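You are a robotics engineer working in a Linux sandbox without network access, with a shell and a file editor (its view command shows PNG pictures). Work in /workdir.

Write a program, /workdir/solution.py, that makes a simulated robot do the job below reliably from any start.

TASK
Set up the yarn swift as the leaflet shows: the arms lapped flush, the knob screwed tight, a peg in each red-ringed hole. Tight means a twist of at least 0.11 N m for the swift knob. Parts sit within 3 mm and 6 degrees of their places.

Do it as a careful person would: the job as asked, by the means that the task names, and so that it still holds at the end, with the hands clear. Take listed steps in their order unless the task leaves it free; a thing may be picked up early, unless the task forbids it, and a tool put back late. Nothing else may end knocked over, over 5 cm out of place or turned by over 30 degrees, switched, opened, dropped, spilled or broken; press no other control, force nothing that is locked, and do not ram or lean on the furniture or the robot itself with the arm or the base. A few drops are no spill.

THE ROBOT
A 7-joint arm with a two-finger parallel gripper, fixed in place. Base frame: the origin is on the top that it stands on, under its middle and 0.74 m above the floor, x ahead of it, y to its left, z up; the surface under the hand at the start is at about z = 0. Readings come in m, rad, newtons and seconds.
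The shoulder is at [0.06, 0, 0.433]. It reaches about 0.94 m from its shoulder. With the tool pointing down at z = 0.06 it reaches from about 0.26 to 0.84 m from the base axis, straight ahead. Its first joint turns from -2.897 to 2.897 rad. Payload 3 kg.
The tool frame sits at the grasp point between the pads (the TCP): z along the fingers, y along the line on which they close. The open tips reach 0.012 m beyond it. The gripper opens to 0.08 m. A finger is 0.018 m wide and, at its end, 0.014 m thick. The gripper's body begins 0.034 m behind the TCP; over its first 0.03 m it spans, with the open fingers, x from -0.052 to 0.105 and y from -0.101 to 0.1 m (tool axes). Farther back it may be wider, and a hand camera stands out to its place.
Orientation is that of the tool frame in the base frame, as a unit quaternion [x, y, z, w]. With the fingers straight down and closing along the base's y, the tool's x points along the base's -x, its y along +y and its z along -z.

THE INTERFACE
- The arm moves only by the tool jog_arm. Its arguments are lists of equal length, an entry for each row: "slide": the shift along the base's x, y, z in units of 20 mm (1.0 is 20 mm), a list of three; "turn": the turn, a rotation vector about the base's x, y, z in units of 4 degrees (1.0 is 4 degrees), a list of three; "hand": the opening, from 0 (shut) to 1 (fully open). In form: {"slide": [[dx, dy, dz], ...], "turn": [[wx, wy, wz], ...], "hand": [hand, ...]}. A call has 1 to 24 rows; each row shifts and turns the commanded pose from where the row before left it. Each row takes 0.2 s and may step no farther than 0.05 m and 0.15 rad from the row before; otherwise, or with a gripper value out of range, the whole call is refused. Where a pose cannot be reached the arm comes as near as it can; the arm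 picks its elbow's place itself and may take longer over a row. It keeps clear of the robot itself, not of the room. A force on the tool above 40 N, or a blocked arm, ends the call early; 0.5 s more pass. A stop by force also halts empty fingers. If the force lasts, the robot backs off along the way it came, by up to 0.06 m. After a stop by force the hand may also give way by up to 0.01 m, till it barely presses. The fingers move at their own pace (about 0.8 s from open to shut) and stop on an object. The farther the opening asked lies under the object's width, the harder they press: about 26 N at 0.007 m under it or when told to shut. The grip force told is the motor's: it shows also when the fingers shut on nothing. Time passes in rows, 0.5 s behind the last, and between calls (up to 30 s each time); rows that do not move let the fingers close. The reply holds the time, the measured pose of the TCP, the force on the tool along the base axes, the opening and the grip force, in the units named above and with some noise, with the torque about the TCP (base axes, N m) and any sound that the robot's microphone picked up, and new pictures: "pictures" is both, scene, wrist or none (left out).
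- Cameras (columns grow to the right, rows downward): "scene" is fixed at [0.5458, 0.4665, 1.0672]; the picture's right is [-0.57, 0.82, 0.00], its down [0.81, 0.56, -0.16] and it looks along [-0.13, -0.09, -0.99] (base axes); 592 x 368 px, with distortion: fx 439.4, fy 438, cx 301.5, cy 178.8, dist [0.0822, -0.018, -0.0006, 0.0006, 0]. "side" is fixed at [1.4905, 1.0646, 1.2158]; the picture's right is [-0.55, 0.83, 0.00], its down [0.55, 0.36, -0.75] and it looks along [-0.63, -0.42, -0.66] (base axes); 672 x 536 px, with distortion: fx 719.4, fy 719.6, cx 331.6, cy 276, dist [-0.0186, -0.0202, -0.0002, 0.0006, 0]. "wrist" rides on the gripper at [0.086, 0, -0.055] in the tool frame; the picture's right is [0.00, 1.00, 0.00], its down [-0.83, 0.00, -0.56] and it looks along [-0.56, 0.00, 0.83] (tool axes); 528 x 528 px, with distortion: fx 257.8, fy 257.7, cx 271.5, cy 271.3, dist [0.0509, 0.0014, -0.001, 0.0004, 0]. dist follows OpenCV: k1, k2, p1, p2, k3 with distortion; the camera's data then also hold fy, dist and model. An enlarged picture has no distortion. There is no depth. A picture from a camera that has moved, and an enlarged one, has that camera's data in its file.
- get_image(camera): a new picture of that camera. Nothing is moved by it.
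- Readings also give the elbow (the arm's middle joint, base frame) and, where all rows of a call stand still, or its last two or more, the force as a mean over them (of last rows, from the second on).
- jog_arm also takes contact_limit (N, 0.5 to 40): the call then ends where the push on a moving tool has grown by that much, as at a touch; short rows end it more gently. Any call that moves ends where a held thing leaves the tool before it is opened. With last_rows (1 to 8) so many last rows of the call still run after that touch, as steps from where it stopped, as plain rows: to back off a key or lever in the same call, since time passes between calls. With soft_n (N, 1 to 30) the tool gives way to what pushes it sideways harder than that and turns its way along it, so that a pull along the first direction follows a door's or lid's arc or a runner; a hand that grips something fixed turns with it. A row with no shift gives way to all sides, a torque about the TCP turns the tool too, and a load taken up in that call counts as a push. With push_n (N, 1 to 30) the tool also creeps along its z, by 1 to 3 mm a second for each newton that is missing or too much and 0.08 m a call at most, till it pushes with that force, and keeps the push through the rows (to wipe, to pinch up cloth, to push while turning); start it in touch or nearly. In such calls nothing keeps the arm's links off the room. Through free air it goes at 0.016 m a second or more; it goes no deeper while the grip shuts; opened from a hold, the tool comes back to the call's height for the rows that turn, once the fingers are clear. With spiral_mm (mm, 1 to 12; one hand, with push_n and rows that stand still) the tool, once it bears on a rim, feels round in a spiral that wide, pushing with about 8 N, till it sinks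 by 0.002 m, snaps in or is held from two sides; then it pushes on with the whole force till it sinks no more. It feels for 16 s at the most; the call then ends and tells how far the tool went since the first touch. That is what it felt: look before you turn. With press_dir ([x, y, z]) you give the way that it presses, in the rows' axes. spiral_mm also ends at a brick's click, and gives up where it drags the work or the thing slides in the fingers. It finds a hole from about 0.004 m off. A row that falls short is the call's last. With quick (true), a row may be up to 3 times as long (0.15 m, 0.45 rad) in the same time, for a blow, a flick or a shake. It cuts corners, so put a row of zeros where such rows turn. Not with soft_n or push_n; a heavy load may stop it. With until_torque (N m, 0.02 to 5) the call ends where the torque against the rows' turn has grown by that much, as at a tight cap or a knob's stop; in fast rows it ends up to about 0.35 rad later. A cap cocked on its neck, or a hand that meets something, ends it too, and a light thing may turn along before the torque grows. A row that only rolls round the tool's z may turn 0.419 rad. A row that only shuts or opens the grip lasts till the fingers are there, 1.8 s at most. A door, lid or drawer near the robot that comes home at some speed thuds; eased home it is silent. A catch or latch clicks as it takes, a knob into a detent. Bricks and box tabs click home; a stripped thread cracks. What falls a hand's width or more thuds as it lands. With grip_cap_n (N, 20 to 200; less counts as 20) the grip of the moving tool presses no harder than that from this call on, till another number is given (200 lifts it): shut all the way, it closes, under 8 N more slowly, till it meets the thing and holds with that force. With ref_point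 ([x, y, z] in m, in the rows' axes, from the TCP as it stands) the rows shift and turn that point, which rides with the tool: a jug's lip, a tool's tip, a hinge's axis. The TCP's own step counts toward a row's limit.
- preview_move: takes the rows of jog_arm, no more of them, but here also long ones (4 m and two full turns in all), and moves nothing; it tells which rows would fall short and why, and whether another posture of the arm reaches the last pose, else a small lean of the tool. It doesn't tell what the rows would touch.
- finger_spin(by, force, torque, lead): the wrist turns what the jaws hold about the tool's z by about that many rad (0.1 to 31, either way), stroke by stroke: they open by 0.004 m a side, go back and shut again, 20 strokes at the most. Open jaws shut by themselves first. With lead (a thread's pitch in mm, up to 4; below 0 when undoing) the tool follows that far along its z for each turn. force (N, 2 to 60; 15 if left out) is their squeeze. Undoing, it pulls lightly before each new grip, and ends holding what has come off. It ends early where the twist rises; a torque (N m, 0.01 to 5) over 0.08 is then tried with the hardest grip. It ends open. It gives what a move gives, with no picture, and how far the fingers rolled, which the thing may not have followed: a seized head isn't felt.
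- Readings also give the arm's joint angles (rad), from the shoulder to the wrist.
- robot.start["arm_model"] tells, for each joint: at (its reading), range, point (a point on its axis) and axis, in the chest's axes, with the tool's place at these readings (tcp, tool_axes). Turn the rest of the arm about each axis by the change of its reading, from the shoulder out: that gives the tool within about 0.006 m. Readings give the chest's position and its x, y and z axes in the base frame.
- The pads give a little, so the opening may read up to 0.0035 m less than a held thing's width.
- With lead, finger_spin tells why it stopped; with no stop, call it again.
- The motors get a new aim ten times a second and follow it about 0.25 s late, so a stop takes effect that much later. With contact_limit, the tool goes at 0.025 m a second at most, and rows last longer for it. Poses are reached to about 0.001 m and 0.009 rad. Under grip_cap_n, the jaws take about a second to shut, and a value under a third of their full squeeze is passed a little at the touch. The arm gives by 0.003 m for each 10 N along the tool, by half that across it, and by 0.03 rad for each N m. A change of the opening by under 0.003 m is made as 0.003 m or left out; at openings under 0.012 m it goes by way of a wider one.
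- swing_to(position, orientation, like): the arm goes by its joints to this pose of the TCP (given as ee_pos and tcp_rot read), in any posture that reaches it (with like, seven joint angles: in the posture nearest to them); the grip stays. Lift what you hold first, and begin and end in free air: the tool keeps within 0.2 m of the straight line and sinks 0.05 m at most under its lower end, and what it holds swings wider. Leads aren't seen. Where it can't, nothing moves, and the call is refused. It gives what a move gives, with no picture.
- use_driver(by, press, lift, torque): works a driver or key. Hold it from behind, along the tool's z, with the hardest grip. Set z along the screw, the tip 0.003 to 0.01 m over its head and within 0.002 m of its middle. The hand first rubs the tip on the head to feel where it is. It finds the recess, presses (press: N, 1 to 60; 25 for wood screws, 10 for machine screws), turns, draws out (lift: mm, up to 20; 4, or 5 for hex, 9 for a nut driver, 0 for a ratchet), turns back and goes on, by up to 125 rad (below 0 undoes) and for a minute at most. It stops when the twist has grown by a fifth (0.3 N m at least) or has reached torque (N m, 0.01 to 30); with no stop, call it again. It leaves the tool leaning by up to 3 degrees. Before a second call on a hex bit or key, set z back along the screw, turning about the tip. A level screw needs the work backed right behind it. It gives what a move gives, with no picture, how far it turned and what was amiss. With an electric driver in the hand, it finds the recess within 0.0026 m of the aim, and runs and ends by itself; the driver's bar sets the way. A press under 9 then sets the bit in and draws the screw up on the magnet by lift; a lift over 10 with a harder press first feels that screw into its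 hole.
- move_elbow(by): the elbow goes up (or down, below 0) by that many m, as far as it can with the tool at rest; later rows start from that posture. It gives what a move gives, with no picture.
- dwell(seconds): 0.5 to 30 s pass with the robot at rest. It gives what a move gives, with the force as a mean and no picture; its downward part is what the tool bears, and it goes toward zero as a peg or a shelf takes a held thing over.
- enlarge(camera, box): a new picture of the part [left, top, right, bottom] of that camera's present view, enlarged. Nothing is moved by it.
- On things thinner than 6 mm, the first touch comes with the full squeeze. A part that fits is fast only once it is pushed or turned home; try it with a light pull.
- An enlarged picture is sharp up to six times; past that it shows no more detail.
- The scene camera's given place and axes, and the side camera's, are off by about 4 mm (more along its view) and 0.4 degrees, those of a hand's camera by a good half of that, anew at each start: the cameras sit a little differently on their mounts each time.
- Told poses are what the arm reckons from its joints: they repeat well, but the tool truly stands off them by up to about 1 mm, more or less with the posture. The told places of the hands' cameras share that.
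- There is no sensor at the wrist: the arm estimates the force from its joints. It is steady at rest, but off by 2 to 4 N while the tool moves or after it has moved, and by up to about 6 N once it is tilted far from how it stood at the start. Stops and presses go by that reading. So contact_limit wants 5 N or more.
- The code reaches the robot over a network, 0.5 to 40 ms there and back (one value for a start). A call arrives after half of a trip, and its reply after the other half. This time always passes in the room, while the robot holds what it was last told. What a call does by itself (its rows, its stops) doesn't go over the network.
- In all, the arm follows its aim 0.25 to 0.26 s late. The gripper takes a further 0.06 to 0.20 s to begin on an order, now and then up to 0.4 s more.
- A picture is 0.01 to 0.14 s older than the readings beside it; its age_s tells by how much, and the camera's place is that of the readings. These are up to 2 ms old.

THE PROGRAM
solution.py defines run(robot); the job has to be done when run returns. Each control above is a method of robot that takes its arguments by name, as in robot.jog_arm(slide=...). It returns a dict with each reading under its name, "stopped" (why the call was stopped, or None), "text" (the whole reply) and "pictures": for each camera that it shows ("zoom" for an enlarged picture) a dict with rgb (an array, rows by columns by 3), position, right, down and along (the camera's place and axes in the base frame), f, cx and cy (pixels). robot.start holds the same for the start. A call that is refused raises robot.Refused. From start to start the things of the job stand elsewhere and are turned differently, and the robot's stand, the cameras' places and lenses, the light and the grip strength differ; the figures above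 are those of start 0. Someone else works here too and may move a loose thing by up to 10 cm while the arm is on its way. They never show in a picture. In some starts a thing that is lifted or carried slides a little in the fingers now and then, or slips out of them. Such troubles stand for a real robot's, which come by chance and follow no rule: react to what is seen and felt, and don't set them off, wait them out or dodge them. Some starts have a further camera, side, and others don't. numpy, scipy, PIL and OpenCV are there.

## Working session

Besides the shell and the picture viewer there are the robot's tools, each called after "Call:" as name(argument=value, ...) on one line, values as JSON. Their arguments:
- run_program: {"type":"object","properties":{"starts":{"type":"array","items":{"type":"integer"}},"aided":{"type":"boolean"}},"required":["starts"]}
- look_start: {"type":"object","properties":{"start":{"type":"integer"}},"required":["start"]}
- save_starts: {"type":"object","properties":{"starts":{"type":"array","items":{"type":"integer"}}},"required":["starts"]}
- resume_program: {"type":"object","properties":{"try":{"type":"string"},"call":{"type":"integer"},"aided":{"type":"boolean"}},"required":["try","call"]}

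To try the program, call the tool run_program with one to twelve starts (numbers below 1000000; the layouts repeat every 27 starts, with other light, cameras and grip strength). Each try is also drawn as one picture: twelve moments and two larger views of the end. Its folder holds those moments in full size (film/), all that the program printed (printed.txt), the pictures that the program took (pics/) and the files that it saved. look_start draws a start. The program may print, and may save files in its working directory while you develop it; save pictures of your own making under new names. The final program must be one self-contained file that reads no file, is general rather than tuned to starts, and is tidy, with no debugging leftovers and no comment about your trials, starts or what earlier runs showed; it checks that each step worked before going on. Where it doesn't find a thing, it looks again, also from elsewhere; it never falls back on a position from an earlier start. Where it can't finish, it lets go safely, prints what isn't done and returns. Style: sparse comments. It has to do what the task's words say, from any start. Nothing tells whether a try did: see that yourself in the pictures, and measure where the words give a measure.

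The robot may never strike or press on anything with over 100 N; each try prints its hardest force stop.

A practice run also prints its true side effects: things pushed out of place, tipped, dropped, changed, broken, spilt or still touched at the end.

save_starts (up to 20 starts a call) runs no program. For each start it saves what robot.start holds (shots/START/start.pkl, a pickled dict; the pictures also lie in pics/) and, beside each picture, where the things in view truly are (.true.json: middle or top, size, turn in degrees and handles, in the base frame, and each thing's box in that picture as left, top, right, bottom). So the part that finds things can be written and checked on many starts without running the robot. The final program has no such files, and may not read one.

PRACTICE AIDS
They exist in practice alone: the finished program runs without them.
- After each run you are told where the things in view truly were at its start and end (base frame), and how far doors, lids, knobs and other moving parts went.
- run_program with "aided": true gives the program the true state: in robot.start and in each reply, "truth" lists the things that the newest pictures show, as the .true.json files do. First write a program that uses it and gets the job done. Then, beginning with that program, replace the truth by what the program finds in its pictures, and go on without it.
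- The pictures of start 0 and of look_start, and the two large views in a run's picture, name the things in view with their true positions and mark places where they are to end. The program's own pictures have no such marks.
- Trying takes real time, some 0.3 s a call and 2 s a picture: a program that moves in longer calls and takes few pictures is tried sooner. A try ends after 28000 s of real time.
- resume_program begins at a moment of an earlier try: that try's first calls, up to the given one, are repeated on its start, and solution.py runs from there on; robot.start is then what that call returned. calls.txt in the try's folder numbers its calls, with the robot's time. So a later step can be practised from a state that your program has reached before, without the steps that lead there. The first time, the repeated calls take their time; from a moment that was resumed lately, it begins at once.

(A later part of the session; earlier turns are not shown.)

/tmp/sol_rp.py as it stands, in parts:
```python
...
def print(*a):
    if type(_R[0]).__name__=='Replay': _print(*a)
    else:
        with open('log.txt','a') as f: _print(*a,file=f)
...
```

```bash
cd /workdir/dev; wc -l src/*.py; cat src/h_job.py
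```

```text
   79 src/a_head.py
  140 src/b_parts.py
  237 src/c_view.py
  134 src/d_body.py
  138 src/e_hand.py
  181 src/f_bench.py
  424 src/g_scout.py
  446 src/h_job.py
 1779 total


# ---------------------------------------------------------------- handling

REGRASP, DRAG = 200.0, 600.0
SEATS = {'ring': RING_SEAT, 'lower arm': ARM_SEAT, 'upper arm': ARM_SEAT, 'knob': THREAD_START}
ENDS = (Frame(), upright((0, 0, 0), np.pi))
HOLES = tuple(product(ARMS, (-PEG_RADIUS, PEG_RADIUS)))


class Handler(Scout):
    """Gets each part into the fingers in a way that lets it be set on its seat."""

    def __init__(self, robot):
        super().__init__(robot)
        self.angle, self.hole = 0.0, HOLES[0]

    def on_spindle(self, height, yaw=0.0):
        return upright(self.at['foot'].p + UP * height, yaw)

    def crossed(self, angle):
        """The bench as it will be with both arms on."""
        return self.bench.supposing({arm: self.on_spindle(ARM_SEAT, angle + k * np.pi / 2) for k, arm in enumerate(ARMS)})

    def seat(self, name, at):
        if name in PEGS:
            arm, x = self.hole
            return upright(at[arm]((x, 0, 0.018)) * FLAT + UP * (CROSS_TOP - TENON), bearing(at[arm].R[:, 0]))
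        return self.on_spindle(SEATS[name], bearing(at[ARMS[0]].R[:, 1]) if name == ARMS[1] else self.angle)

    def seated(self, name, frame):
        return length(frame.p - self.seat(name, self.at).p) < (0.005 if name in PEGS else 0.003) and frame.R[2, 2] > np.cos(0.1)

    def find(self, name):
        """A part that was last over its seat may have fallen onto it."""
        if name in self.at and KINDS[name].width:
            seat = self.seat(name, self.at)
            if length((self.at[name].p - seat.p) * FLAT) < 0.03 and self.identify(name, [seat, Frame(UP * 0.009) @ seat]):
                return
        super().find(name)

    def plan(self, bench, name):
        """The cost and the number of the best grasp, counting the placing that follows from it."""
        kind, frame = KINDS[name], bench.at[name]
        poses, sequels = grasps(kind, frame), {}
        costs = bench.grasp_costs(name) + 0.2 * abs(poses[:, 3] - self.hand.pose[3])
        for k in np.flatnonzero(costs < min(costs.min() + REGRASP, BLOCKED)):
            held = gripped(kind, poses[k], frame)
            tilt = round(upright_tilt(held), 1)
            if tilt not in sequels:
                sequels[tilt] = min(bench.placing_costs(name, held, self.seat(name, bench.at)).min(),
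                                    REGRASP + 100 * abs(tilt) * (name not in ARMS))
            costs[k] += sequels[tilt]
        return costs.min(), np.argmin(costs)

    def pick(self, name):
        for _ in range(10):
            cost, choice = self.plan(self.bench, name)
            if cost >= REGRASP:
                self.inspect(name)
                self.spin_cross(lambda bench, _: min(self.plan(bench, name)[0], DRAG + bench.press_costs(name).min()))
                cost, choice = self.plan(self.bench, name)
            if cost >= BLOCKED:
                self.drag(name)
            elif self.grasp(name, choice):
                return
        raise Trouble(f'the {name} could not be grasped')

    def grasp(self, name, choice):
        """Come down over a part, measuring it twice on the way, and take it by the chosen grasp.

        Returns False where the part turns out to lie otherwise than planned for.
        """
        kind, low = KINDS[name], 3 if name in PEGS else 2
        pose = grasps(kind, self.at[name])[choice]
        self.hand.asked = kind.opening
        self.travel(shaft(pose)[-1])
        for high in (True, False):
            seen = self.locate(name) or (not high and self.hidden(name))
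            aim = grasps(kind, self.at[name])[choice]
            if (not seen or length((aim - pose) * [1, 1, 1, 0.1, 0]) > 0.012
                    or self.bench.approach_costs(aim[None], kind.opening, [name])[0] >= BLOCKED):
                break
            pose = aim
            if high and self.hand.feel(shaft(pose)[low:][::-1], 12):
                break
        else:
            self.hand.move(shaft(pose)[low], within=0.001)
            if self.take(name, pose):
                return True
            seen = False
        self.hand.follow(shaft(pose)[-1:])
        if not seen:
            self.bench.failed.append(pose)
            self.find(name)
        return False

    def take(self, name, pose):
        """From just above the pose: go down, shut the fingers and lift. Returns whether they hold the part."""
        if not self.hand.feel([pose], 10):
            self.held = gripped(KINDS[name], self.hand.pose, self.at[name])
            self.shut_on(name)
        self.hand.rise()
        return self.holding is not None

    def shut_on(self, name):
        """Shut the fingers. Returns whether they hold the part; if not, they open again."""
        self.hand.grip(0.0)
        if abs(self.hand.opening - KINDS[name].width + 0.001) < 0.0025:
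            self.hand.width, self.holding = self.hand.opening, name
            self.racked = [peg for peg in self.racked if peg != name]
            del self.at[name]
        else:
            self.hand.grip(KINDS[name].opening)
        return self.holding is not None

    def release(self, frame):
        name, self.holding = self.holding, None
        self.at[name] = frame
        if name in PEGS and self.held(KINDS[name].middle)[2] > 0.0085 and frame.R[2, 2] > 0.9:
            self.wipe_off(name, frame.R[:, 0])
        else:
            self.hand.grip(KINDS[name].opening)
        self.hand.rise()

    def wipe_off(self, peg, along):
        """A peg whose head has slid down to the pads can cling to one; let its hole pull it off."""
        self.hand.grip(0.05)
        pose = self.hand.pose
        sides = pose + np.outer([0.016, -0.016], np.r_[along, 0, 0])
        for side in sides[self.bench.cost(sides, 0.05, [peg]) < BLOCKED]:
            self.hand.feel([side], 10)
        self.hand.follow([pose], step=0.008)

    def plan_drag(self, name):
        """The fingers' opening, whether they hook the part, their pose, and the pull that makes room for a grasp."""
        def outcome(pull):
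            if self.bench.clearances(name, [Frame(pull * share) @ frame for share in (0.3, 0.6, 1)]).min() < 0.002:
                return BLOCKED
            after = self.bench.supposing({name: Frame(pull) @ frame})
            return (min(after.grasp_costs(name, TILTS[::3]).min(), REGRASP) + 40 * length(pull)
                    + 500 * cKDTree(self.spots()).query((frame(kind.centre) + pull) * FLAT)[0]
                    + 20 * (name in ARMS) * pull @ frame.R[:, 2] / length(pull))

        kind, frame, spans = KINDS[name], self.at[name], (0.035, 0.07, 0.11)
        outcomes = {angle: [outcome(span * heading(angle)) for span in spans] for angle in AROUND[::3]}
        for hooked, opening in product((True, False) if name == 'knob' else (False,), (0.0, 0.08)):
            best = (BLOCKED / 3, None, None)
            for angle in outcomes:
                poses = presses(kind, frame, opening) - hooked * np.r_[0.036 * heading(angle) + 0.016 * UP, 0, 0]
                costs = self.bench.approach_costs(poses, opening, [] if hooked else [name])
                costs += 60 * hooked * abs(np.sin(2 * (poses[:, 3] - angle)))
                poses, costs = poses[np.argsort(costs)[:30]], np.sort(costs)[:30]
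                for span, rest in zip(spans, outcomes[angle]):
                    shift = np.r_[(span + 0.01 * hooked) * heading(angle), 0, 0]
                    if rest + costs[0] / 3 < best[0]:
                        totals = rest + (costs + self.bench.cost(poses + shift / 2, opening, [name])
                                         + self.bench.approach_costs(poses + shift, opening, [name])) / 3
                        best = min(best, (totals.min(), poses[np.argmin(totals)], shift), key=lambda plan: plan[0])
            if best[1] is not None:
                return opening, hooked, *best[1:]
        raise Trouble(f'there is no room to get at the {name}')

    def drag(self, name):
        """Draw a part along with a fingertip, set behind it or pressed on it; an arm on edge topples."""
        self.hand.asked, hooked, pose, shift = self.plan_drag(name)
        self.travel(shaft(pose)[-1])
        if not self.hand.feel(shaft(pose)[not hooked:][::-1], 12) and (hooked or self.hand.feel([raised(pose, -0.012)], 5)):
            start = raised(self.hand.pose, -0.0015)
            self.hand.follow([start], [start + shift], step=0.005, contact_limit=12 if hooked else 35)
            moved = (self.hand.pose - start)[:3] * FLAT - 0.01 * hooked * shift[:3] / length(shift)
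            self.at[name] = Frame(moved) @ self.at[name]
            self.hand.follow([self.hand.pose - 0.004 * hooked * shift / length(shift)])
        self.hand.rise()
        self.hand.asked = KINDS[name].opening
        self.inspect(name)

    def spots(self):
        """Points of the table among which the parts were laid out."""
        points = grid(np.arange(-0.3, 0.9, 0.025), np.arange(-0.9, 0.9, 0.025), [0])
        return points[self.room.find_simplex(points[:, :2]) >= 0]

    def put_down(self):
        """Lay the held part on a free spot, as nearly upright as can be and ready for its next grasp."""
        name, kind = self.holding, KINDS[self.holding]
        wanted = wrap(upright_tilt(self.held) - kind.pitches)
        tilts = np.clip(wanted, -0.5, 0.85)
        rest = np.argmin(np.maximum(abs(wanted - tilts), 0.5))
        overturned = name in ARMS and rest > 0
        bench = self.crossed(self.angle) if name == 'knob' and ARMS[1] not in self.built else self.bench
        spots = self.spots()
        places = list(product(spots[bench.gap(spots) > 0.04], AROUND[::1 if name in ARMS else 3]))
        np.random.default_rng(0).shuffle(places)

        def frames(tilt):
            return [kind.lay(spot, tool_axes([0, 0, 0, yaw, tilt]) @ self.held.R) for spot, yaw in places]

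        lying = frames(wanted[rest])
        inside = [self.room.find_simplex(frame(kind.box * [0.9, 0, 1])[:, :2]).min() >= 0 for frame in lying]
        places = [place for place, good in zip(places, inside & (bench.clearances(name, lying) > 0.015)) if good][:800]
        if not places:
            raise Trouble(f'there is no room to put the {name} down')
        lying = frames(wanted[rest])
        poses = poses_of([(frame @ self.held.inverse()).p for frame in frames(tilts[rest])],
                         np.array([yaw for _, yaw in places]), tilts[rest])
        costs = bench.approach_costs(poses, kind.opening, load=self.load) + 5 * length(poses[:, :3] - self.hand.pose[:3])
        if overturned:
            costs += np.minimum(*(self.somersault_costs(lying, end) for end in ENDS))
        best = (BLOCKED, None)
        for _ in range(10):
            k = np.argmin(costs)
            if costs[k] + 20 < best[0]:
                best = min(best, (costs[k] + (0 if overturned else self.plan(bench.supposing({name: lying[k]}), name)[0]), k),
                           key=lambda plan: plan[0])
            costs[length((poses - poses[k]) * [1, 1, 0, 0.05 * (name != 'knob'), 0]) < 0.06] = np.inf
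        choice = best[1]
        if choice is None:
            raise Trouble(f'there is no room to put the {name} down')
        self.travel(shaft(poses[choice])[-1])
        self.hand.feel([*shaft(poses[choice])[::-1], raised(poses[choice], -0.01)], 6)
        self.release(lying[choice])
        if kind.pitches[rest] or tilts[rest] != wanted[rest]:
            self.find(name)
        if overturned:
            self.overturn(name)

    def somersault_costs(self, frames, end):
        ways = np.array([somersault(frame @ end) for frame in frames])
        swing = np.vstack([(frame @ end)(grid(np.linspace(-0.42, 0.2, 12), [0], [0])) * FLAT + UP * 0.18 for frame in frames])
        return (self.bench.cost(ways.reshape(-1, 5), 0.05, ARMS).reshape(len(frames), -1).max(1)
                + crowding(self.bench.gap(swing) - 0.04).reshape(len(frames), -1).max(1))

    def overturn(self, name):
        """Turn an arm that lies with its notch the wrong way end over end."""
        self.inspect(name)
        frame = self.at[name]
        cost, end = min(((self.somersault_costs([frame], end)[0], end) for end in ENDS), key=lambda plan: plan[0])
        if frame.R[2, 2] > -0.9 or cost >= BLOCKED:
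            return
        way = somersault(frame @ end)
        self.hand.asked = KINDS[name].opening
        self.travel(shaft(way[0])[-1])
        self.hand.move(shaft(way[0])[2], within=0.001)
        if self.take(name, way[0]):
            self.hand.follow(way[1:3], way[3:4], step=0.02)
            self.hand.feel(way[4:], 20)
            self.release(frame @ OVERTURNED)
            self.inspect(name)


# ---------------------------------------------------------------- the job

class Job(Handler):
    """The steps of the leaflet."""

    def plan_cross(self):
        """Choose the cross's turn that leaves most room for all later steps."""
        def placing(bench, name, seat):
            kind, frame = KINDS[name], Frame(MIDDLE)
            return min(bench.placing_costs(name, gripped(kind, grasps(kind, frame, [0.0])[0], frame), seat).min(), 60)

        plans = []
        for angle in np.arange(12) * np.pi / 24:
            bench = self.crossed(angle)
            total = min(bench.grasp_costs('knob', TILTS[::3]).min(), 15)
            for arm in ARMS:
                gap = bench.clearances(arm, [bench.at[arm]], ['foot', 'ring', *ARMS])[0]
                total += 3 * placing(bench, arm, bench.at[arm]) + crowding(gap / 3)
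            total += sum(placing(bench, PEGS[0], bench.at[arm] @ Frame((x, 0, 0.003))) for arm, x in HOLES)
            for yaw in (angle, angle + np.pi / 2):
                half_built = self.bench.supposing({ARMS[0]: self.on_spindle(ARM_SEAT, yaw)})
                plans.append((total + min(half_built.grasp_costs(ARMS[1], TILTS[:5]).min(), 60), yaw))
        self.angle = min(plans)[1]

    def prepare_cross(self):
        """Tell the arms apart, choose the cross's turn, and move the knob away if that would shut it in."""
        if not self.holding:
            self.inspect(ARMS[0])
            self.plan_cross()
            if self.crossed(self.angle).grasp_costs('knob').min() < self.bench.grasp_costs('knob').min() + 15:
                return True
            self.pick('knob')
        self.put_down()
        return True

    def measure_seat(self, name):
        if name in PEGS:
            arm, x = self.hole
            return self.measure_cross(arm, (x, 0, 0.018))
        return self.measure_foot() and (name != ARMS[1] or self.measure_cross(ARMS[0]))

    def insert(self):
        """Lower the held part onto its seat, aiming by the wrist camera.

        Returns False where the way that it is held leaves no room for that.
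        """
        name, kind = self.holding, KINDS[self.holding]
        depth = TENON + 0.004 if name in PEGS else SPINDLE_TOP - SEATS[name]
        lift = 0.02 if name in ARMS else 0.0
        for _ in range(8):
            seat = self.seat(name, self.at)
            poses, costs = placings(kind, self.held, seat), self.bench.placing_costs(name, self.held, seat)
            if name in PEGS:
                costs += 3 * abs(np.sin(poses[:, 3] - bearing(seat.R[:, 0])))
            choice = np.argmin(costs + 0.2 * abs(poses[:, 3] - self.hand.pose[3]))
            if costs[choice] >= BLOCKED:
                return False
            self.travel(within_reach(raised(poses[choice], depth + 0.014 + lift)))
            self.measure_held()
            if lift or abs(upright_tilt(self.held) - poses[choice, 4]) > 0.1:
                lift = 0.0
                continue
            if not self.measure_seat(name):
                self.bench.failed.append(poses[choice])
                self.find_swift()
                if name == ARMS[0]:
                    self.plan_cross()
                continue
            pose = placings(kind, self.held, self.seat(name, self.at))[choice]
            if length((pose - poses[choice]) * [1, 1, 1, 0.1, 0.1]) > 0.012:
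                continue
            self.hand.move(raised(pose, depth + 0.004), step=0.01, within=0.0004)
            for force in (6, 8):
                self.hand.feel([raised(pose, -0.004)], force)
                if self.hand.pose[2] - pose[2] < 0.0035:
                    return True
            self.bench.failed.append(pose)
            self.hand.follow([raised(pose, depth + 0.014)], step=0.01)
        return False

    def bring(self, name):
        """Fetch a part and lower it onto its seat. Returns whether it is there, still held."""
        if not self.holding:
            self.pick(name)
        if self.insert():
            return True
        self.put_down()
        return False

    def leave(self):
        """Let go of the held part and see where it then lies, unless it clings to the fingers."""
        name, peg = self.holding, self.holding in PEGS
        seat = self.seat(name, self.at)
        self.release(seat)
        views = [self.hand.zoom(seat.p + UP * (0.05 if peg else 0.01), 0.06)] + [self.hand.look() for _ in range(name in ARMS)]
        for view in views:
            self.hide_others(view, [name], seat.p[2] + (0.025 if peg else 0.004))
        shape = SEATED_PEG if peg else KINDS[name].shape
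        frame, quality, _ = fit(views, shape, seat, [0.0007, 0.0007, 0.005, 0.03, 0.03, 0.03], 0.006)
        if (quality < 0.5 or not self.seated(name, frame)) and not self.shut_on(name):
            self.find_swift()
            self.find(name)

    def mount(self, *names):
        """Seat the one of these parts that is easiest to take. Returns whether one is seen on its seat."""
        def seated():
            return [name for name in names if name in self.at and self.seated(name, self.at[name])]

        def easiest():
            return min(names, key=lambda name: self.bench.grasp_costs(name, TILTS[::3]).min())

        if not seated() and self.bring(self.holding or easiest()):
            self.leave()
        self.built += seated()
        return bool(seated())

    def screw_on(self):
        """Bring the knob and screw it down the whole thread, from a square grasp on the spindle's axis."""
        if not self.bring('knob'):
            return False
        kind, pose, seat = KINDS['knob'], self.hand.pose, self.seat('knob', self.at)
        square = np.r_[grasps(kind, seat, [0.0])[0, :3], pose[3], 0]
        self.hand.width, self.holding, self.at['knob'] = 0.0, None, seat
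        if length((pose - square) * [1, 1, 0.5, 0, 0.06]) > 0.002:
            self.hand.grip(kind.opening)
            self.hand.move(square, step=0.008, within=0.0005)
        travel, thread = 0.0, THREAD_START - KNOB_SEAT
        for _ in range(5):
            reply = self.hand.robot.finger_spin(by=25, force=15, torque=KNOB_TORQUE, lead=THREAD_PITCH * 1000)
            self.hand.note(reply, touch=True)
            travel += THREAD_PITCH * reply['fingers rolled'] / (2 * np.pi)
            tight = 'torque asked for' in (reply['stopped'] or '')
            if tight or not travel:
                break
        self.hand.grip(kind.opening)
        self.hand.rise()
        if not tight:
            self.find('knob')
            return False
        if travel < 0.85 * thread:
            raise Trouble('the knob jams before it is down')
        self.at['knob'] = self.on_spindle(KNOB_SEAT)
        self.built.append('knob')
        return True

    def persist(self, step, *names):
        """Repeat a step until it has worked; after a mishap, first see where things are now."""
        self.bench.failed.clear()
        for _ in range(10):
            try:
                if step(*names):
                    return
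            except Mishap as mishap:
                print(f'Trying again: {mishap}')
                self.hand.rise()
                if self.holding and not self.hand.width:
                    name, self.holding = self.holding, None
                    self.hand.grip(KINDS[name].opening)
                    self.at[name] = upright((tool_frame(self.hand.pose) @ self.held)(KINDS[name].centre) * FLAT)
                    self.find(name)
                self.find_swift()
        raise Trouble('a step failed again and again')

    def work(self):
        self.take_bearings()
        self.persist(self.mount, 'ring')
        self.persist(self.prepare_cross)
        for arm in ARMS:
            self.persist(self.mount, arm)
        self.persist(self.screw_on)
        for self.hole in HOLES:
            self.persist(self.mount, *(peg for peg in PEGS if peg not in self.built))

    def stand_down(self):
        """Let go of anything still held, and take the hand away."""
        with suppress(Trouble, self.hand.robot.Refused):
            if self.holding and self.hand.width:
                self.put_down()
        with suppress(Trouble, self.hand.robot.Refused):
            if self.holding and self.hand.width:
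                self.hand.feel([raised(self.hand.pose, -self.hand.pose[2])], 6)
        with suppress(Trouble, self.hand.robot.Refused):
            self.holding = None
            self.hand.grip(max(self.hand.asked, min(self.hand.opening + 0.019, 0.08)))
            self.hand.rise()
            self.hover(self.hand.pose[:3], 0.35)


def run(robot):
    job = Job(robot)
    try:
        job.work()
    except (Trouble, robot.Refused) as trouble:
        missing = [name for name in (*SEATS, *PEGS) if name not in job.built]
        print(f'Not done: {trouble}. Not fitted: {", ".join(missing)}.')
    job.stand_down()
```

```bash
cd /workdir/runs/057_start242; ls pics | grep scene | grep png | tr '\n' ' '; echo; grep -n finger_spin calls.txt; python3 - <<'E'
import cv2,glob,numpy as np,os
fs=sorted(glob.glob('pics/*scene*.png'))
print(len(fs))
ims=[]
for f in fs[:30]:
    im=cv2.imread(f); im=cv2.resize(im[60:330,170:470],None,fx=0.85,fy=0.85,interpolation=cv2.INTER_AREA)
    cv2.putText(im,os.path.basename(f)[:3],(3,14),0,.5,(0,255,255),1); ims.append(im)
while len(ims)%6: ims.append(ims[0]*0)
cv2.imwrite('/workdir/view/s242.png',np.vstack([np.hstack(ims[k:k+6]) for k in range(0,len(ims),6)]))
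E
```

```text
000_scene.png 002_scene.png 009_scene.png 235_scene.png 242_scene.png 420_scene.png 426_scene.png 651_scene.png 658_scene.png 
842:842 1486.1 s finger_spin
843:843 1550.9 s finger_spin
844:844 1583.4 s finger_spin
9
```

```bash
cd /workdir/dev; cat src/g_scout.py
```

```text
# ---------------------------------------------------------------- finding things

MIDDLE, HIGH = np.array([0.4, 0.0, 0.0]), 0.42
PARKS = poses_of(SHOULDER * FLAT + UP * HIGH + 0.4 * spin(UP, np.linspace(-1.5, 1.5, 7))[..., 0],
                 np.linspace(-1.5, 1.5, 7), 0.0)
ON_TABLE = np.array([0.02, 0.02, 0, 0, 0, 0.2])
LEAFLETS, LOOSE = ('leaflet', 'second leaflet'), (*ARMS, 'ring', 'knob')


class Scout:
    """Moves about the table and keeps track of the parts."""

    def __init__(self, robot):
        self.hand = Hand(robot)
        self.bench = Bench(self.hand.chain)
        self.at = self.bench.at
        self.holding, self.held, self.built = None, None, ['foot']
        self.racked, self.room, self.arms_told_apart = list(PEGS), None, False

    @property
    def load(self):
        return [(self.held, KINDS[self.holding].box)] if self.holding else []

    def travel(self, goal):
        """Go to a pose in free air, leaving room for the held part to slide or sag on the way."""
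        sag = Frame((0, 0, 0.01), turn([0, -0.2 * (self.holding in ARMS), 0]))
        sagged = [(sag @ held, box) for held, box in self.load]
        up, across, down = self.bench.route(self.hand.pose, goal, max(self.hand.opening, self.hand.asked), self.load, sagged)
        if len(across) > 4:
            self.hand.follow(up)
            self.hand.swing(across)
            self.hand.follow(down)
        else:
            self.hand.follow(up, across, down)
        if length((self.hand.pose - goal)[:4]) > 0.004:
            self.hand.move(goal)

    def hide_others(self, view, skip, level=0.0):
        """Hide what may stand in front of something that lies at this level."""
        bodies = [frame(KINDS[name].bulk) for name, frame in self.at.items() if name not in skip]
        if self.holding:
            bodies.append((self.hand.tool @ self.held)(KINDS[self.holding].bulk))
        for body in bodies:
            if body[:, 2].max() > level + 0.003:
                view.hide(body if body[:, 2].min() > level - 0.003 else body[body[:, 2] > level + 0.003],
                          int(np.clip(0.002 * view.zoom(body), 2, 30)))
        return view

    def sightings(self, view, name, patterns, least, middle=MIDDLE, half=0.9):
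        """The places in a view that look like a part, the likeliest first."""
        self.hide_others(view, [name] + self.racked * (name == 'rack') + ['foot', 'rack'] * (name in ('ring', 'knob', *PEGS)))
        for leaflet in LEAFLETS & self.bench.fixtures.keys():
            view.hide(self.bench.fixtures[leaflet][0])
        return [frame for pattern in patterns for score, frame in search(view, pattern, middle, half) if score > least]

    def slot(self, peg):
        return self.at['rack'] @ Frame((RACK_SLOTS[PEGS.index(peg)], 0, RACK_SEAT))

    def put(self, name, frame):
        self.at[name] = frame
        if name == 'rack':
            self.at.update({peg: self.slot(peg) for peg in self.racked})

    def clear_overview(self):
        """The scene camera's view, with what the robot hides filled in from other postures."""
        view = self.hand.overview()
        joints, masks = self.hand.chain.solve(PARKS)[0], []
        for posture in joints:
            blank = copy(view)
            blank.seen = view.whole
            self.hand.hide_robot(blank, posture)
            masks.append(blank.seen)
        for _ in range(2):
            gains = np.array([np.mean(mask * (1 - view.seen)) for mask in masks])
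            if gains.max() < 0.004:
                break
            detour = abs(azimuth(PARKS) - azimuth(self.hand.pose))
            self.travel(PARKS[np.argmax(gains - 0.001 * detour)])
            other = self.hand.overview()
            fresh = other.seen > view.seen
            view.rgb[fresh], view.seen[fresh] = other.rgb[fresh], 1
        return view

    def survey(self):
        """Note what the scene camera shows. Returns its view."""
        self.hand.follow([within_reach(raised(self.hand.pose, max(HIGH - self.hand.pose[2], 0)))])
        view = self.clear_overview()
        self.note_leaflets(view)
        for name in ('foot', 'rack', *LOOSE):
            for frame in self.sightings(view, name, KINDS[name].patterns[:1], 0.45 if name in ARMS else 0.72)[:1]:
                self.put(name, frame)
        return view

    def note_leaflets(self, view):
        """Note where leaflets stand; their print tells them from a pale floor."""
        def printed(frame):
            sheet = cv2.erode(view.cover(frame(LEAFLET.solids[0][1])) * view.seen, np.ones((9, 9)))
            return ramp((view.colour('ink') * sheet).sum() / (1 + sheet.sum()), 0.03, 0.09)

        for name, least in zip(LEAFLETS, (0.18, 0.3)):
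            places = search(view, LEAFLET_PATTERN, MIDDLE, 0.95, 0.01)
            score, place = max(((score * printed(frame), frame) for score, frame in places), key=lambda sighting: sighting[0])
            if score > least:
                frame = best_fit(fit([view], LEAFLET, place @ Frame((along, 0, 0)), [0.02, 0.02, 0, 0, 0, 0.1], 0.025)
                                 for along in (0, -0.035, 0.035, -0.07, 0.07))[0]
                self.bench.fixtures[name] = frame(LEAFLET_BULK), 0.012
                view.hide(frame(LEAFLET.solids[0][1]))

    def note_clutter(self, view):
        """Anything else of wood that stands on the table counts as an obstacle."""
        count, cell = 95, 0.01
        table = cv2.erode(np.uint8(ground_plan(view, view.colour('table'), MIDDLE, count, cell) > 0.5), np.ones((3, 3)))
        _, patches, sizes, _ = cv2.connectedComponentsWithStats(cv2.morphologyEx(table, cv2.MORPH_CLOSE, np.ones((9, 9))))
        largest = np.uint8(patches == 1 + np.argmax(sizes[1:, 4]))
        top = cv2.fillConvexPoly(0 * table, cv2.convexHull(cv2.findNonZero(largest)), 1)
        wood = ground_plan(view, view.colour('dark wood'), MIDDLE, count, cell, 0.02) > 0.5
        things = cv2.connectedComponents(np.uint8(wood))[1]
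        wood &= (np.bincount(things.ravel(), top.ravel())[things] > 4) & (cv2.dilate(top, np.ones((21, 21))) > 0)
        points = MIDDLE + np.c_[(np.argwhere(wood) - count) * cell, np.zeros(wood.sum())]
        points = points[self.bench.gap(points) > 0.03]
        if len(points):
            self.bench.fixtures['clutter'] = np.vstack([points[::2] + UP * z for z in (0.02, 0.06, 0.095)]), 0.008

    def hover(self, point, height, swing=0.0):
        """Go above a point (beside it, with an arm in the hand), turning by about `swing` either way."""
        for level in np.arange(height, HIGH + 0.08, 0.07):
            poses = poses_of(point * FLAT + UP * level, AROUND[::3], 0.0)
            poses[:, :3] += 0.13 * (self.holding in ARMS) * tool_axes(poses)[..., 1]
            poses = within_reach(poses)
            costs = self.bench.cost(poses, 0.08, load=self.load)
            costs += (0.3 + swing) * abs(abs(poses[:, 3] - self.hand.pose[3]) - swing)
            if costs.min() < BLOCKED:
                return self.travel(poses[np.argmin(costs)])

    def lookouts(self, last):
        """Views from more and more places, each with the square that is worth searching in it."""
        if last:
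            self.hover(last.p, 0.3)
            yield self.hand.look(), last.p, 0.25
        yield self.clear_overview(), MIDDLE, 0.9
        if last:
            self.spin_cross(lambda bench, angle: BLOCKED * max(0.5 - abs(angle), 0))
            self.hover(last.p, 0.3, 2.0)
            yield self.hand.look(), last.p, 0.25
        for radius, angle in [(0.45, a) for a in np.linspace(-1.5, 1.5, 6)] + [(0.7, a) for a in np.linspace(1.4, -1.4, 7)]:
            point = SHOULDER * FLAT + radius * heading(angle)
            self.hover(point, HIGH)
            yield self.hand.look(), point, 0.4

    def find(self, name):
        """Look for a part that is not where it was thought to be, and tell how it lies."""
        kind, last = KINDS[name], self.at.get(name)
        known = [frame.p for frame in self.at.values()]
        self.at.pop(name, None)
        self.racked = [peg for peg in self.racked if peg != name]
        if name in PEGS and self.identify(name, self.trace_peg(last(kind.centre))):
            return None
        for view, middle, half in self.lookouts(last):
            places = self.sightings(view, name, kind.patterns, 0.5, middle, half)
            for place in [place for place in places if not known or length(known - place.p).min() < 0.4][:3]:
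                if not kind.width:
                    return self.put(name, place)
                if self.identify(name, self.trace_peg(place.p) if name in PEGS else kind.rests(place)):
                    return None
        raise Trouble(f'the {name} is nowhere to be seen')

    def trace_peg(self, point):
        """The frames, head or tenon first, of a stray rod near a point that looks blue from three sides."""
        def blueness(points):
            return sum(sample(field, view.project(points.reshape(len(points), -1, 3))) for view, field in fields)

        fields = []
        for swing in (0.0, 1.5, 3.0):
            self.hover(point, 0.24, swing)
            view = self.hide_others(self.hand.look(), [name for name in self.at if name not in PEGS])
            blue = np.uint8(view.colour('blue') * view.seen > 0.5)
            other = self.hide_others(view, ['foot', 'rack']).seen * (1 - blue)
            fields.append((view, np.minimum(cv2.distanceTransform(blue, cv2.DIST_L2, 3), 6) - 4 * other))
        space = point * FLAT + grid(*[np.arange(-30, 30) * 0.004] * 2, np.arange(2, 32) * 0.004)
        centres = space[np.argsort(-blueness(space.reshape(60, -1, 3)).ravel())[:400]]
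        axes = Rotation.random(600, 0).as_matrix()
        rods = centres[:, None, None] + axes[:, None, :, 2] * np.linspace(-0.036, 0.042, 7)[:, None]
        scores = blueness(rods).reshape(rods.shape[:3]).mean(2) - 99 * (rods[..., 2].min(2) < 0.002)
        k, turned = np.unravel_index(np.argmax(scores), scores.shape)
        frame, centre = Frame(centres[k], axes[turned]), KINDS[PEGS[0]].centre
        return [frame @ Frame(UP * along, turn([0, pitch, 0])) @ Frame(-centre)
                for along, pitch in product((0, 0.007, -0.007, 0.014, -0.014, 0.021, -0.021), (0, np.pi)) if scores.max() > 4]

    def close_up(self, name, frame):
        centre = frame(KINDS[name].centre)
        return self.hide_others(self.hand.zoom(centre, KINDS[name].radius + 0.03), [name], max(centre[2], 0.024))

    def identify(self, name, guesses):
        """Tell from two sides which guess of a part's frame is right. Returns whether any is."""
        def score(frame):
            return np.mean([view.match(kind.shape, frame, 0.0006) for view in views])

        if not guesses:
            return False
        kind, views = KINDS[name], []
        centre = guesses[0](kind.centre)
        for swing in (0.0, 2.0):
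            self.hover(centre, centre[2] + 0.15, swing)
            views.append(self.close_up(name, guesses[0]))
        levels = [fit(views, kind.shape, guess, ON_TABLE, 0.015)[0] for guess in guesses]
        level = max(levels, key=score)
        leaning = max((fit(views, kind.shape, frame, [0.01] * 3 + [0.15] * 3, 0.006)[0] for frame in guesses + levels),
                      key=score)
        frame = leaning if score(leaning) > score(level) + 0.1 * (name not in PEGS) else level
        lowest = frame(kind.bulk)[:, 2].min()
        if score(frame) > 0.6:
            self.at[name] = Frame(-UP * lowest * (lowest < 0.002)) @ frame
        return score(frame) > 0.6

    def inspect(self, name):
        self.hover(self.at[name](KINDS[name].centre), 0.17)
        if not self.locate(name):
            self.find(name)

    def calibrate(self):
        """Find how the hand camera sits on its mount, from several looks at the foot."""
        for _ in range(3):
            foot = self.at['foot']
            yaws = azimuth(foot.p) + np.linspace(-1.7, 3.2, 13)
            low = within_reach(poses_of(foot.p + UP * 0.115, yaws, 0.0))
            costs = self.bench.cost(low, 0.08, ['foot'])
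            first = np.argmin(costs[:-8] + costs[4:-4] + costs[8:])
            order = [first, first + 4, first + 8][::1 if self.hand.pose[3] < low[first + 4, 3] else -1]
            views = []
            for k, lift in zip(np.repeat(order, 2), (0.13, 0, 0, 0.13, 0.13, 0)):
                self.travel(within_reach(raised(low[k], lift)))
                views.append(self.hide_others(self.hand.look(), ['foot']))
            frame, quality, shift = fit(views, FOOT, foot, ON_TABLE, 0.025, camera_slack=[0.003] * 3 + [0.005] * 3)
            if quality > 0.6:
                self.hand.wrist_shift = shift
                self.at['foot'] = frame
                return
            self.find('foot')
        raise Trouble('the foot cannot be measured')

    def measure_rack(self):
        for swing in (0.0, 1.0, 2.0):
            self.hover(self.at['rack'].p, 0.21, swing)
            if self.locate_rack(self.at['rack'].p, 0.11):
                return
            self.find('rack')
        raise Trouble('the rack cannot be measured')

    def find_missing(self, *names):
        for name in names:
            if name not in self.at:
                self.find(name)

    def take_bearings(self):
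        """Survey the table; the foot and the rack, measured from near by, then correct the rest."""
        view = self.survey()
        self.find_missing('foot', 'rack')
        rough = dict(self.at)
        self.calibrate()
        self.measure_rack()
        offsets = [self.at[name].p - rough[name].p for name in ('foot', 'rack')]
        offset = np.mean([offset for offset in offsets if length(offset) < 0.02] or [np.zeros(3)], axis=0)
        self.hand.scene_shift, view.camera = offset, Frame(offset) @ view.camera
        self.at.update({name: Frame(offset) @ frame for name, frame in self.at.items() if name in LOOSE})
        self.bench.fixtures.update({name: (cloud + offset, margin)
                                    for name, (cloud, margin) in self.bench.fixtures.items() if name in LEAFLETS})
        self.find_missing(*LOOSE)
        self.at.update(zip(ARMS, sorted((self.at[arm] for arm in ARMS), key=lambda arm: length(arm.p - self.at['foot'].p))))
        self.note_clutter(view)
        self.room = Delaunay(np.vstack([frame(KINDS[name].bulk) for name, frame in self.at.items()])[:, :2])

    def locate(self, name):
        """Measure a loose part from just above it. Returns whether it is there."""
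        kind, guess = KINDS[name], self.at[name]
        if name in self.racked:
            return self.locate_rack(guess.p, 0.075)
        if name in ARMS and abs(guess.R[2, 2]) > 0.7 and length((guess.p - self.at['foot'].p) * FLAT) > 0.01:
            return self.locate_arm(name)
        view = self.close_up(name, guess)
        frame, quality, _ = best_fit(fit([view], kind.shape, guess, ON_TABLE, reach) for reach in (0.004, 0.015))
        if quality > 0.55:
            self.at[name] = frame
        return quality > 0.55

    def hidden(self, name):
        """Whether other parts cover most of this one in the hand camera's view."""
        view = self.close_up(name, self.at[name])
        return sample(view.seen, view.project(self.at[name](KINDS[name].bulk))[None]).mean() < 0.3

    def locate_arm(self, name):
        """Measure an arm and see which way its notch faces; the first one seen tells the two apart."""
        shape, hub, rough = KINDS[name].shape, HUBS[name], self.at[name]
        level = rough(ARM_BULK)[:, 2].min()
        wide = self.hide_others(self.hand.look(), [name], level)
        rough = best_fit(fit([wide], shape, rough @ upright((0, 0, 0), yaw), [0.01, 0.02, 0, 0, 0, 0.1], 0.015, rough.R)
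                         for yaw in (0, 0.1, -0.1, 0.2, -0.2))[0]
        close = self.hand.zoom(rough(KINDS[name].centre) + UP * 0.005, 0.03)
        self.hide_others(close, [name], rough.p[2] + 0.009 * rough.R[2, 2])
        if sample(close.seen, close.project(rough(grid([-NOTCH, 0, NOTCH], [0], [0.009])))[None]).min() < 1:
            return False
        for guess in (rough, rough @ OVERTURNED):
            starts = [guess @ Frame((along, 0, 0)) for along in np.linspace(-0.015, 0.015, 21)]
            starts.sort(key=lambda start: -close.match(hub, start, 0.001))
            frame = max((fit([wide, close], shape, start, [0.005, 0.002, 0, 0, 0, 0.02], 0.002, guess.R)[0]
                         for start in starts[:2]), key=lambda frame: close.match(hub, frame))
            if close.match(hub, frame) > 0.6:
                self.at[name] = frame
                if frame.R[2, 2] < 0 and not self.arms_told_apart:
                    self.at.update(zip(ARMS, (self.at[ARMS[1]], frame @ OVERTURNED)))
                self.arms_told_apart = True
                return True
        return False

    def locate_rack(self, point, radius):
        shape = Shape([(colour, points + [x, 0, RACK_SEAT]) for peg, x in zip(PEGS, RACK_SLOTS) if peg in self.racked
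                       for colour, points in SEATED_PEG.solids])
        view = self.hide_others(self.hand.zoom(point * FLAT + UP * 0.07, radius), ['rack', *self.racked], 0.03)
        slack = [0.01, 0.01, 0, 0, 0, 0.05 * (len(self.racked) > 1)]
        rack, quality, _ = best_fit(fit([view], shape, self.at['rack'] @ Frame(shift), slack, 0.008)
                                    for shift in grid([0, -0.008, 0.008], [0, -0.008, 0.008], [0]))
        if quality > 0.5:
            self.put('rack', rack)
        return quality > 0.5

    def measure_held(self):
        """How the part lies in the fingers now; it can slide and pivot between the pads."""
        kind, peg = KINDS[self.holding], self.holding in PEGS
        part = tool_frame(self.hand.pose) @ self.held
        views = [self.hand.zoom(part(UP * z), 0.035) for z in ((0.02, 0.08) if peg else kind.middle[2:])]
        if self.holding in ARMS:
            views.append(self.hand.look())
        tool, best = self.hand.tool, (0, self.held)
        pitches = np.arange(-8, 6) * 0.15 if self.holding in ARMS else np.arange(-3, 4) * 0.1
        sinks = np.arange(7 if peg else 3) * 0.005
        for sink, pitch in sorted(product(sinks, pitches), key=lambda slide: slide[0] + 0.03 * abs(slide[1])):
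            guess = Frame(-UP * sink) @ tool @ Frame(R=turn([0, pitch, 0])) @ self.held
            frame = fit(views, kind.shape, guess, [0.003, 0.0007, 0.003, 0.004, 0.06, 0.006], 0.005, tool.R)[0]
            quality, held = np.mean([view.match(kind.shape, frame) for view in views]), tool.inverse() @ frame
            slide = length((held(kind.middle) - self.held(kind.middle)) * [1, 1, 0.4]) * (self.holding not in ARMS)
            if quality > 0.55 and quality - 20 * slide > best[0]:
                best = quality - 20 * slide, held
            if quality > 0.85:
                break
        self.held = best[1]
        return best[0] > 0

    def measure_foot(self):
        view = self.hide_others(self.hand.look(), ['foot'])
        frame, quality, _ = fit([view], FOOT, self.at['foot'], ON_TABLE, 0.012)
        if quality > 0.5:
            self.move_swift(frame.p)
        return quality > 0.5

    def move_swift(self, point):
        offset = Frame(point - self.at['foot'].p)
        self.at.update({name: offset @ self.at[name] for name in self.built})

    def measure_cross(self, name, focus=None, turns=(0,)):
        """Measure how a mounted arm has turned and dipped on the spindle."""
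        old = self.at[name]
        views = [self.hand.look()]
        if focus is not None:
            views.append(self.hand.zoom(old(focus), 0.04))
        for view in views:
            self.hide_others(view, [name], CROSS_TOP - 0.005)
        frame, quality, _ = best_fit(fit(views, KINDS[name].shape, old @ upright((0, 0, 0), yaw),
                                         [0.0007, 0.0007, 0.0007, 0.03, 0.05, 0.1], 0.012, old.R) for yaw in turns)
        if quality > 0.55:
            change = frame @ old.inverse()
            self.at.update({part: change @ self.at[part] for part in self.built if part in ARMS + PEGS})
        return quality > 0.55

    def find_swift(self):
        """Look for the foot and what is on it again, after it has been shifted or spun."""
        for _ in range(3):
            self.hover(self.at['foot'].p, 0.26)
            if self.measure_foot():
                if 'lower arm' not in self.built or self.measure_cross('lower arm', turns=np.arange(-8, 9) * 0.1):
                    return
            places = {name: self.at.pop(name) for name in self.built}
            self.at['foot'] = places['foot']
            self.find('foot')
            point = self.at['foot'].p
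            self.at.update(places)
            self.move_swift(point)
        raise Trouble('the swift cannot be measured')

    def spin_cross(self, effort):
        """Spin the cross by one of its arms, where that lowers effort(bench, angle) enough."""
        def spun(angle):
            change = upright(hub, angle) @ Frame(-hub)
            return self.bench.supposing({part: change @ self.at[part] for part in parts})

        def carried(angle):
            return np.c_[upright(hub, angle)(handles[:, :3] - hub), handles[:, 3] + angle, handles[:, 4]]

        parts = [part for part in self.built if part in ARMS + PEGS and part in self.at]
        if not parts:
            return
        hub = self.at['foot'].p
        handles = np.vstack([fan(self.at[arm]((x, 0, 0.0145)), bearing(self.at[arm].R[:, 0]) + AROUND[::18], TILTS[:5])
                             for arm in parts if arm in ARMS for x in (-0.07, 0.07)])
        costs, best = self.bench.approach_costs(handles, 0.036, ARMS), (effort(self.bench, 0) - 100, 0, None)
        for sense in (1, -1):
            totals = costs.copy()
            for angle in sense * AROUND[1:19]:
                bench = spun(angle)
                totals += bench.cost(carried(angle), 0.036, ARMS) / 5
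                if min(bench.clearances(arm, [bench.at[arm]], self.built)[0] for arm in parts if arm in ARMS) < 0.008:
                    break
                if totals.min() < 100 and totals.min() + 10 * abs(angle) < best[0] - 30:
                    total = effort(bench, angle) + totals.min() + 10 * abs(angle)
                    best = min(best, (total, angle, np.argmin(totals)), key=lambda plan: plan[0])
        _, angle, choice = best
        if angle:
            self.hand.asked = 0.036
            self.travel(shaft(handles[choice])[-1])
            if not self.hand.feel(shaft(handles[choice])[::-1], 10):
                self.hand.feel([carried(step)[choice] for step in np.linspace(0, angle, 18)], 15)
                self.at.update(spun(self.hand.pose[3] - handles[choice, 3]).at)
            self.hand.rise()
            self.find_swift()
```

```bash
cd /workdir/runs/057_start242; ls pics/*.png | xargs -n1 basename | tr '\n' ' '; python3 - <<'E'
import cv2,glob,numpy as np,os
fs=sorted(glob.glob('pics/*.png'))
t={int(l.split()[0]):float(l.split()[1]) for l in open('calls.txt')}
fs=[f for f in fs if 'side' not in f and 130<=int(os.path.basename(f).split('_')[0])<=460]
print(len(fs))
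ims=[]
for f in fs[:56]:
    im=cv2.resize(cv2.imread(f),(220,220),interpolation=cv2.INTER_AREA)
    n=int(os.path.basename(f).split('_')[0])
    cv2.putText(im,os.path.basename(f)[:-4],(3,14),0,.45,(0,255,255),1); ims.append(im)
while len(ims)%8: ims.append(ims[0]*0)
cv2.imwrite('/workdir/view/s242.png',np.vstack([np.hstack(ims[k:k+8]) for k in range(0,len(ims),8)]))
E
```

```text
000_scene.png 000_side.png 000_wrist.png 002_scene.png 009_scene.png 018_wrist.png 021_wrist.png 031_wrist.png 035_wrist.png 044_wrist.png 048_wrist.png 056_zoom.png 065_zoom.png 069_zoom.png 082_zoom.png 083_wrist.png 092_zoom.png 099_wrist.png 1008_zoom.png 100_zoom.png 1015_zoom.png 1018_zoom.png 1031_zoom.png 1032_zoom.png 1033_wrist.png 1034_zoom.png 1042_zoom.png 111_wrist.png 112_zoom.png 116_wrist.png 117_zoom.png 131_zoom.png 132_wrist.png 136_zoom.png 137_wrist.png 138_wrist.png 149_zoom.png 150_wrist.png 158_wrist.png 159_zoom.png 162_wrist.png 163_zoom.png 178_zoom.png 179_wrist.png 183_zoom.png 184_wrist.png 185_wrist.png 186_wrist.png 196_zoom.png 197_wrist.png 204_zoom.png 208_zoom.png 209_zoom.png 214_wrist.png 220_zoom.png 227_zoom.png 231_zoom.png 234_wrist.png 235_scene.png 242_scene.png 257_wrist.png 258_wrist.png 266_wrist.png 269_zoom.png 276_zoom.png 292_zoom.png 296_wrist.png 300_zoom.png 308_zoom.png 311_zoom.png 314_wrist.png 317_zoom.png 325_zoom.png 342_zoom.png 345_zoom.png 363_zoom.png 368_wrist.png 375_zoom.png 382_zoom.png 386_zoom.png 389_wrist.png 392_zoom.png 400_zoom.png 416_zoom.png 419_wrist.png 420_scene.png 426_scene.png 439_wrist.png 440_wrist.png 448_wrist.png 452_zoom.png 459_zoom.png 462_zoom.png 469_zoom.png 482_wrist.png 489_wrist.png 496_wrist.png 503_wrist.png 511_zoom.png 518_zoom.png 521_zoom.png 529_zoom.png 536_wrist.png 542_zoom.png 549_zoom.png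 553_zoom.png 560_zoom.png 569_wrist.png 577_zoom.png 584_zoom.png 588_zoom.png 597_zoom.png 604_wrist.png 611_wrist.png 616_zoom.png 623_zoom.png 627_zoom.png 630_wrist.png 633_zoom.png 640_zoom.png 643_zoom.png 650_zoom.png 651_scene.png 658_scene.png 665_zoom.png 672_zoom.png 675_zoom.png 683_zoom.png 697_wrist.png 698_wrist.png 705_wrist.png 718_wrist.png 726_wrist.png 733_wrist.png 741_wrist.png 748_wrist.png 755_wrist.png 763_zoom.png 771_zoom.png 775_zoom.png 782_zoom.png 797_wrist.png 798_wrist.png 814_zoom.png 819_wrist.png 823_zoom.png 830_zoom.png 833_zoom.png 838_zoom.png 841_zoom.png 858_wrist.png 862_zoom.png 869_zoom.png 876_zoom.png 879_zoom.png 890_zoom.png 891_wrist.png 912_zoom.png 915_zoom.png 927_zoom.png 928_zoom.png 929_wrist.png 930_zoom.png 939_zoom.png 947_zoom.png 950_zoom.png 963_zoom.png 964_zoom.png 965_wrist.png 966_zoom.png 975_zoom.png 981_zoom.png 984_zoom.png 996_zoom.png 997_zoom.png 998_wrist.png 999_zoom.png 61
```

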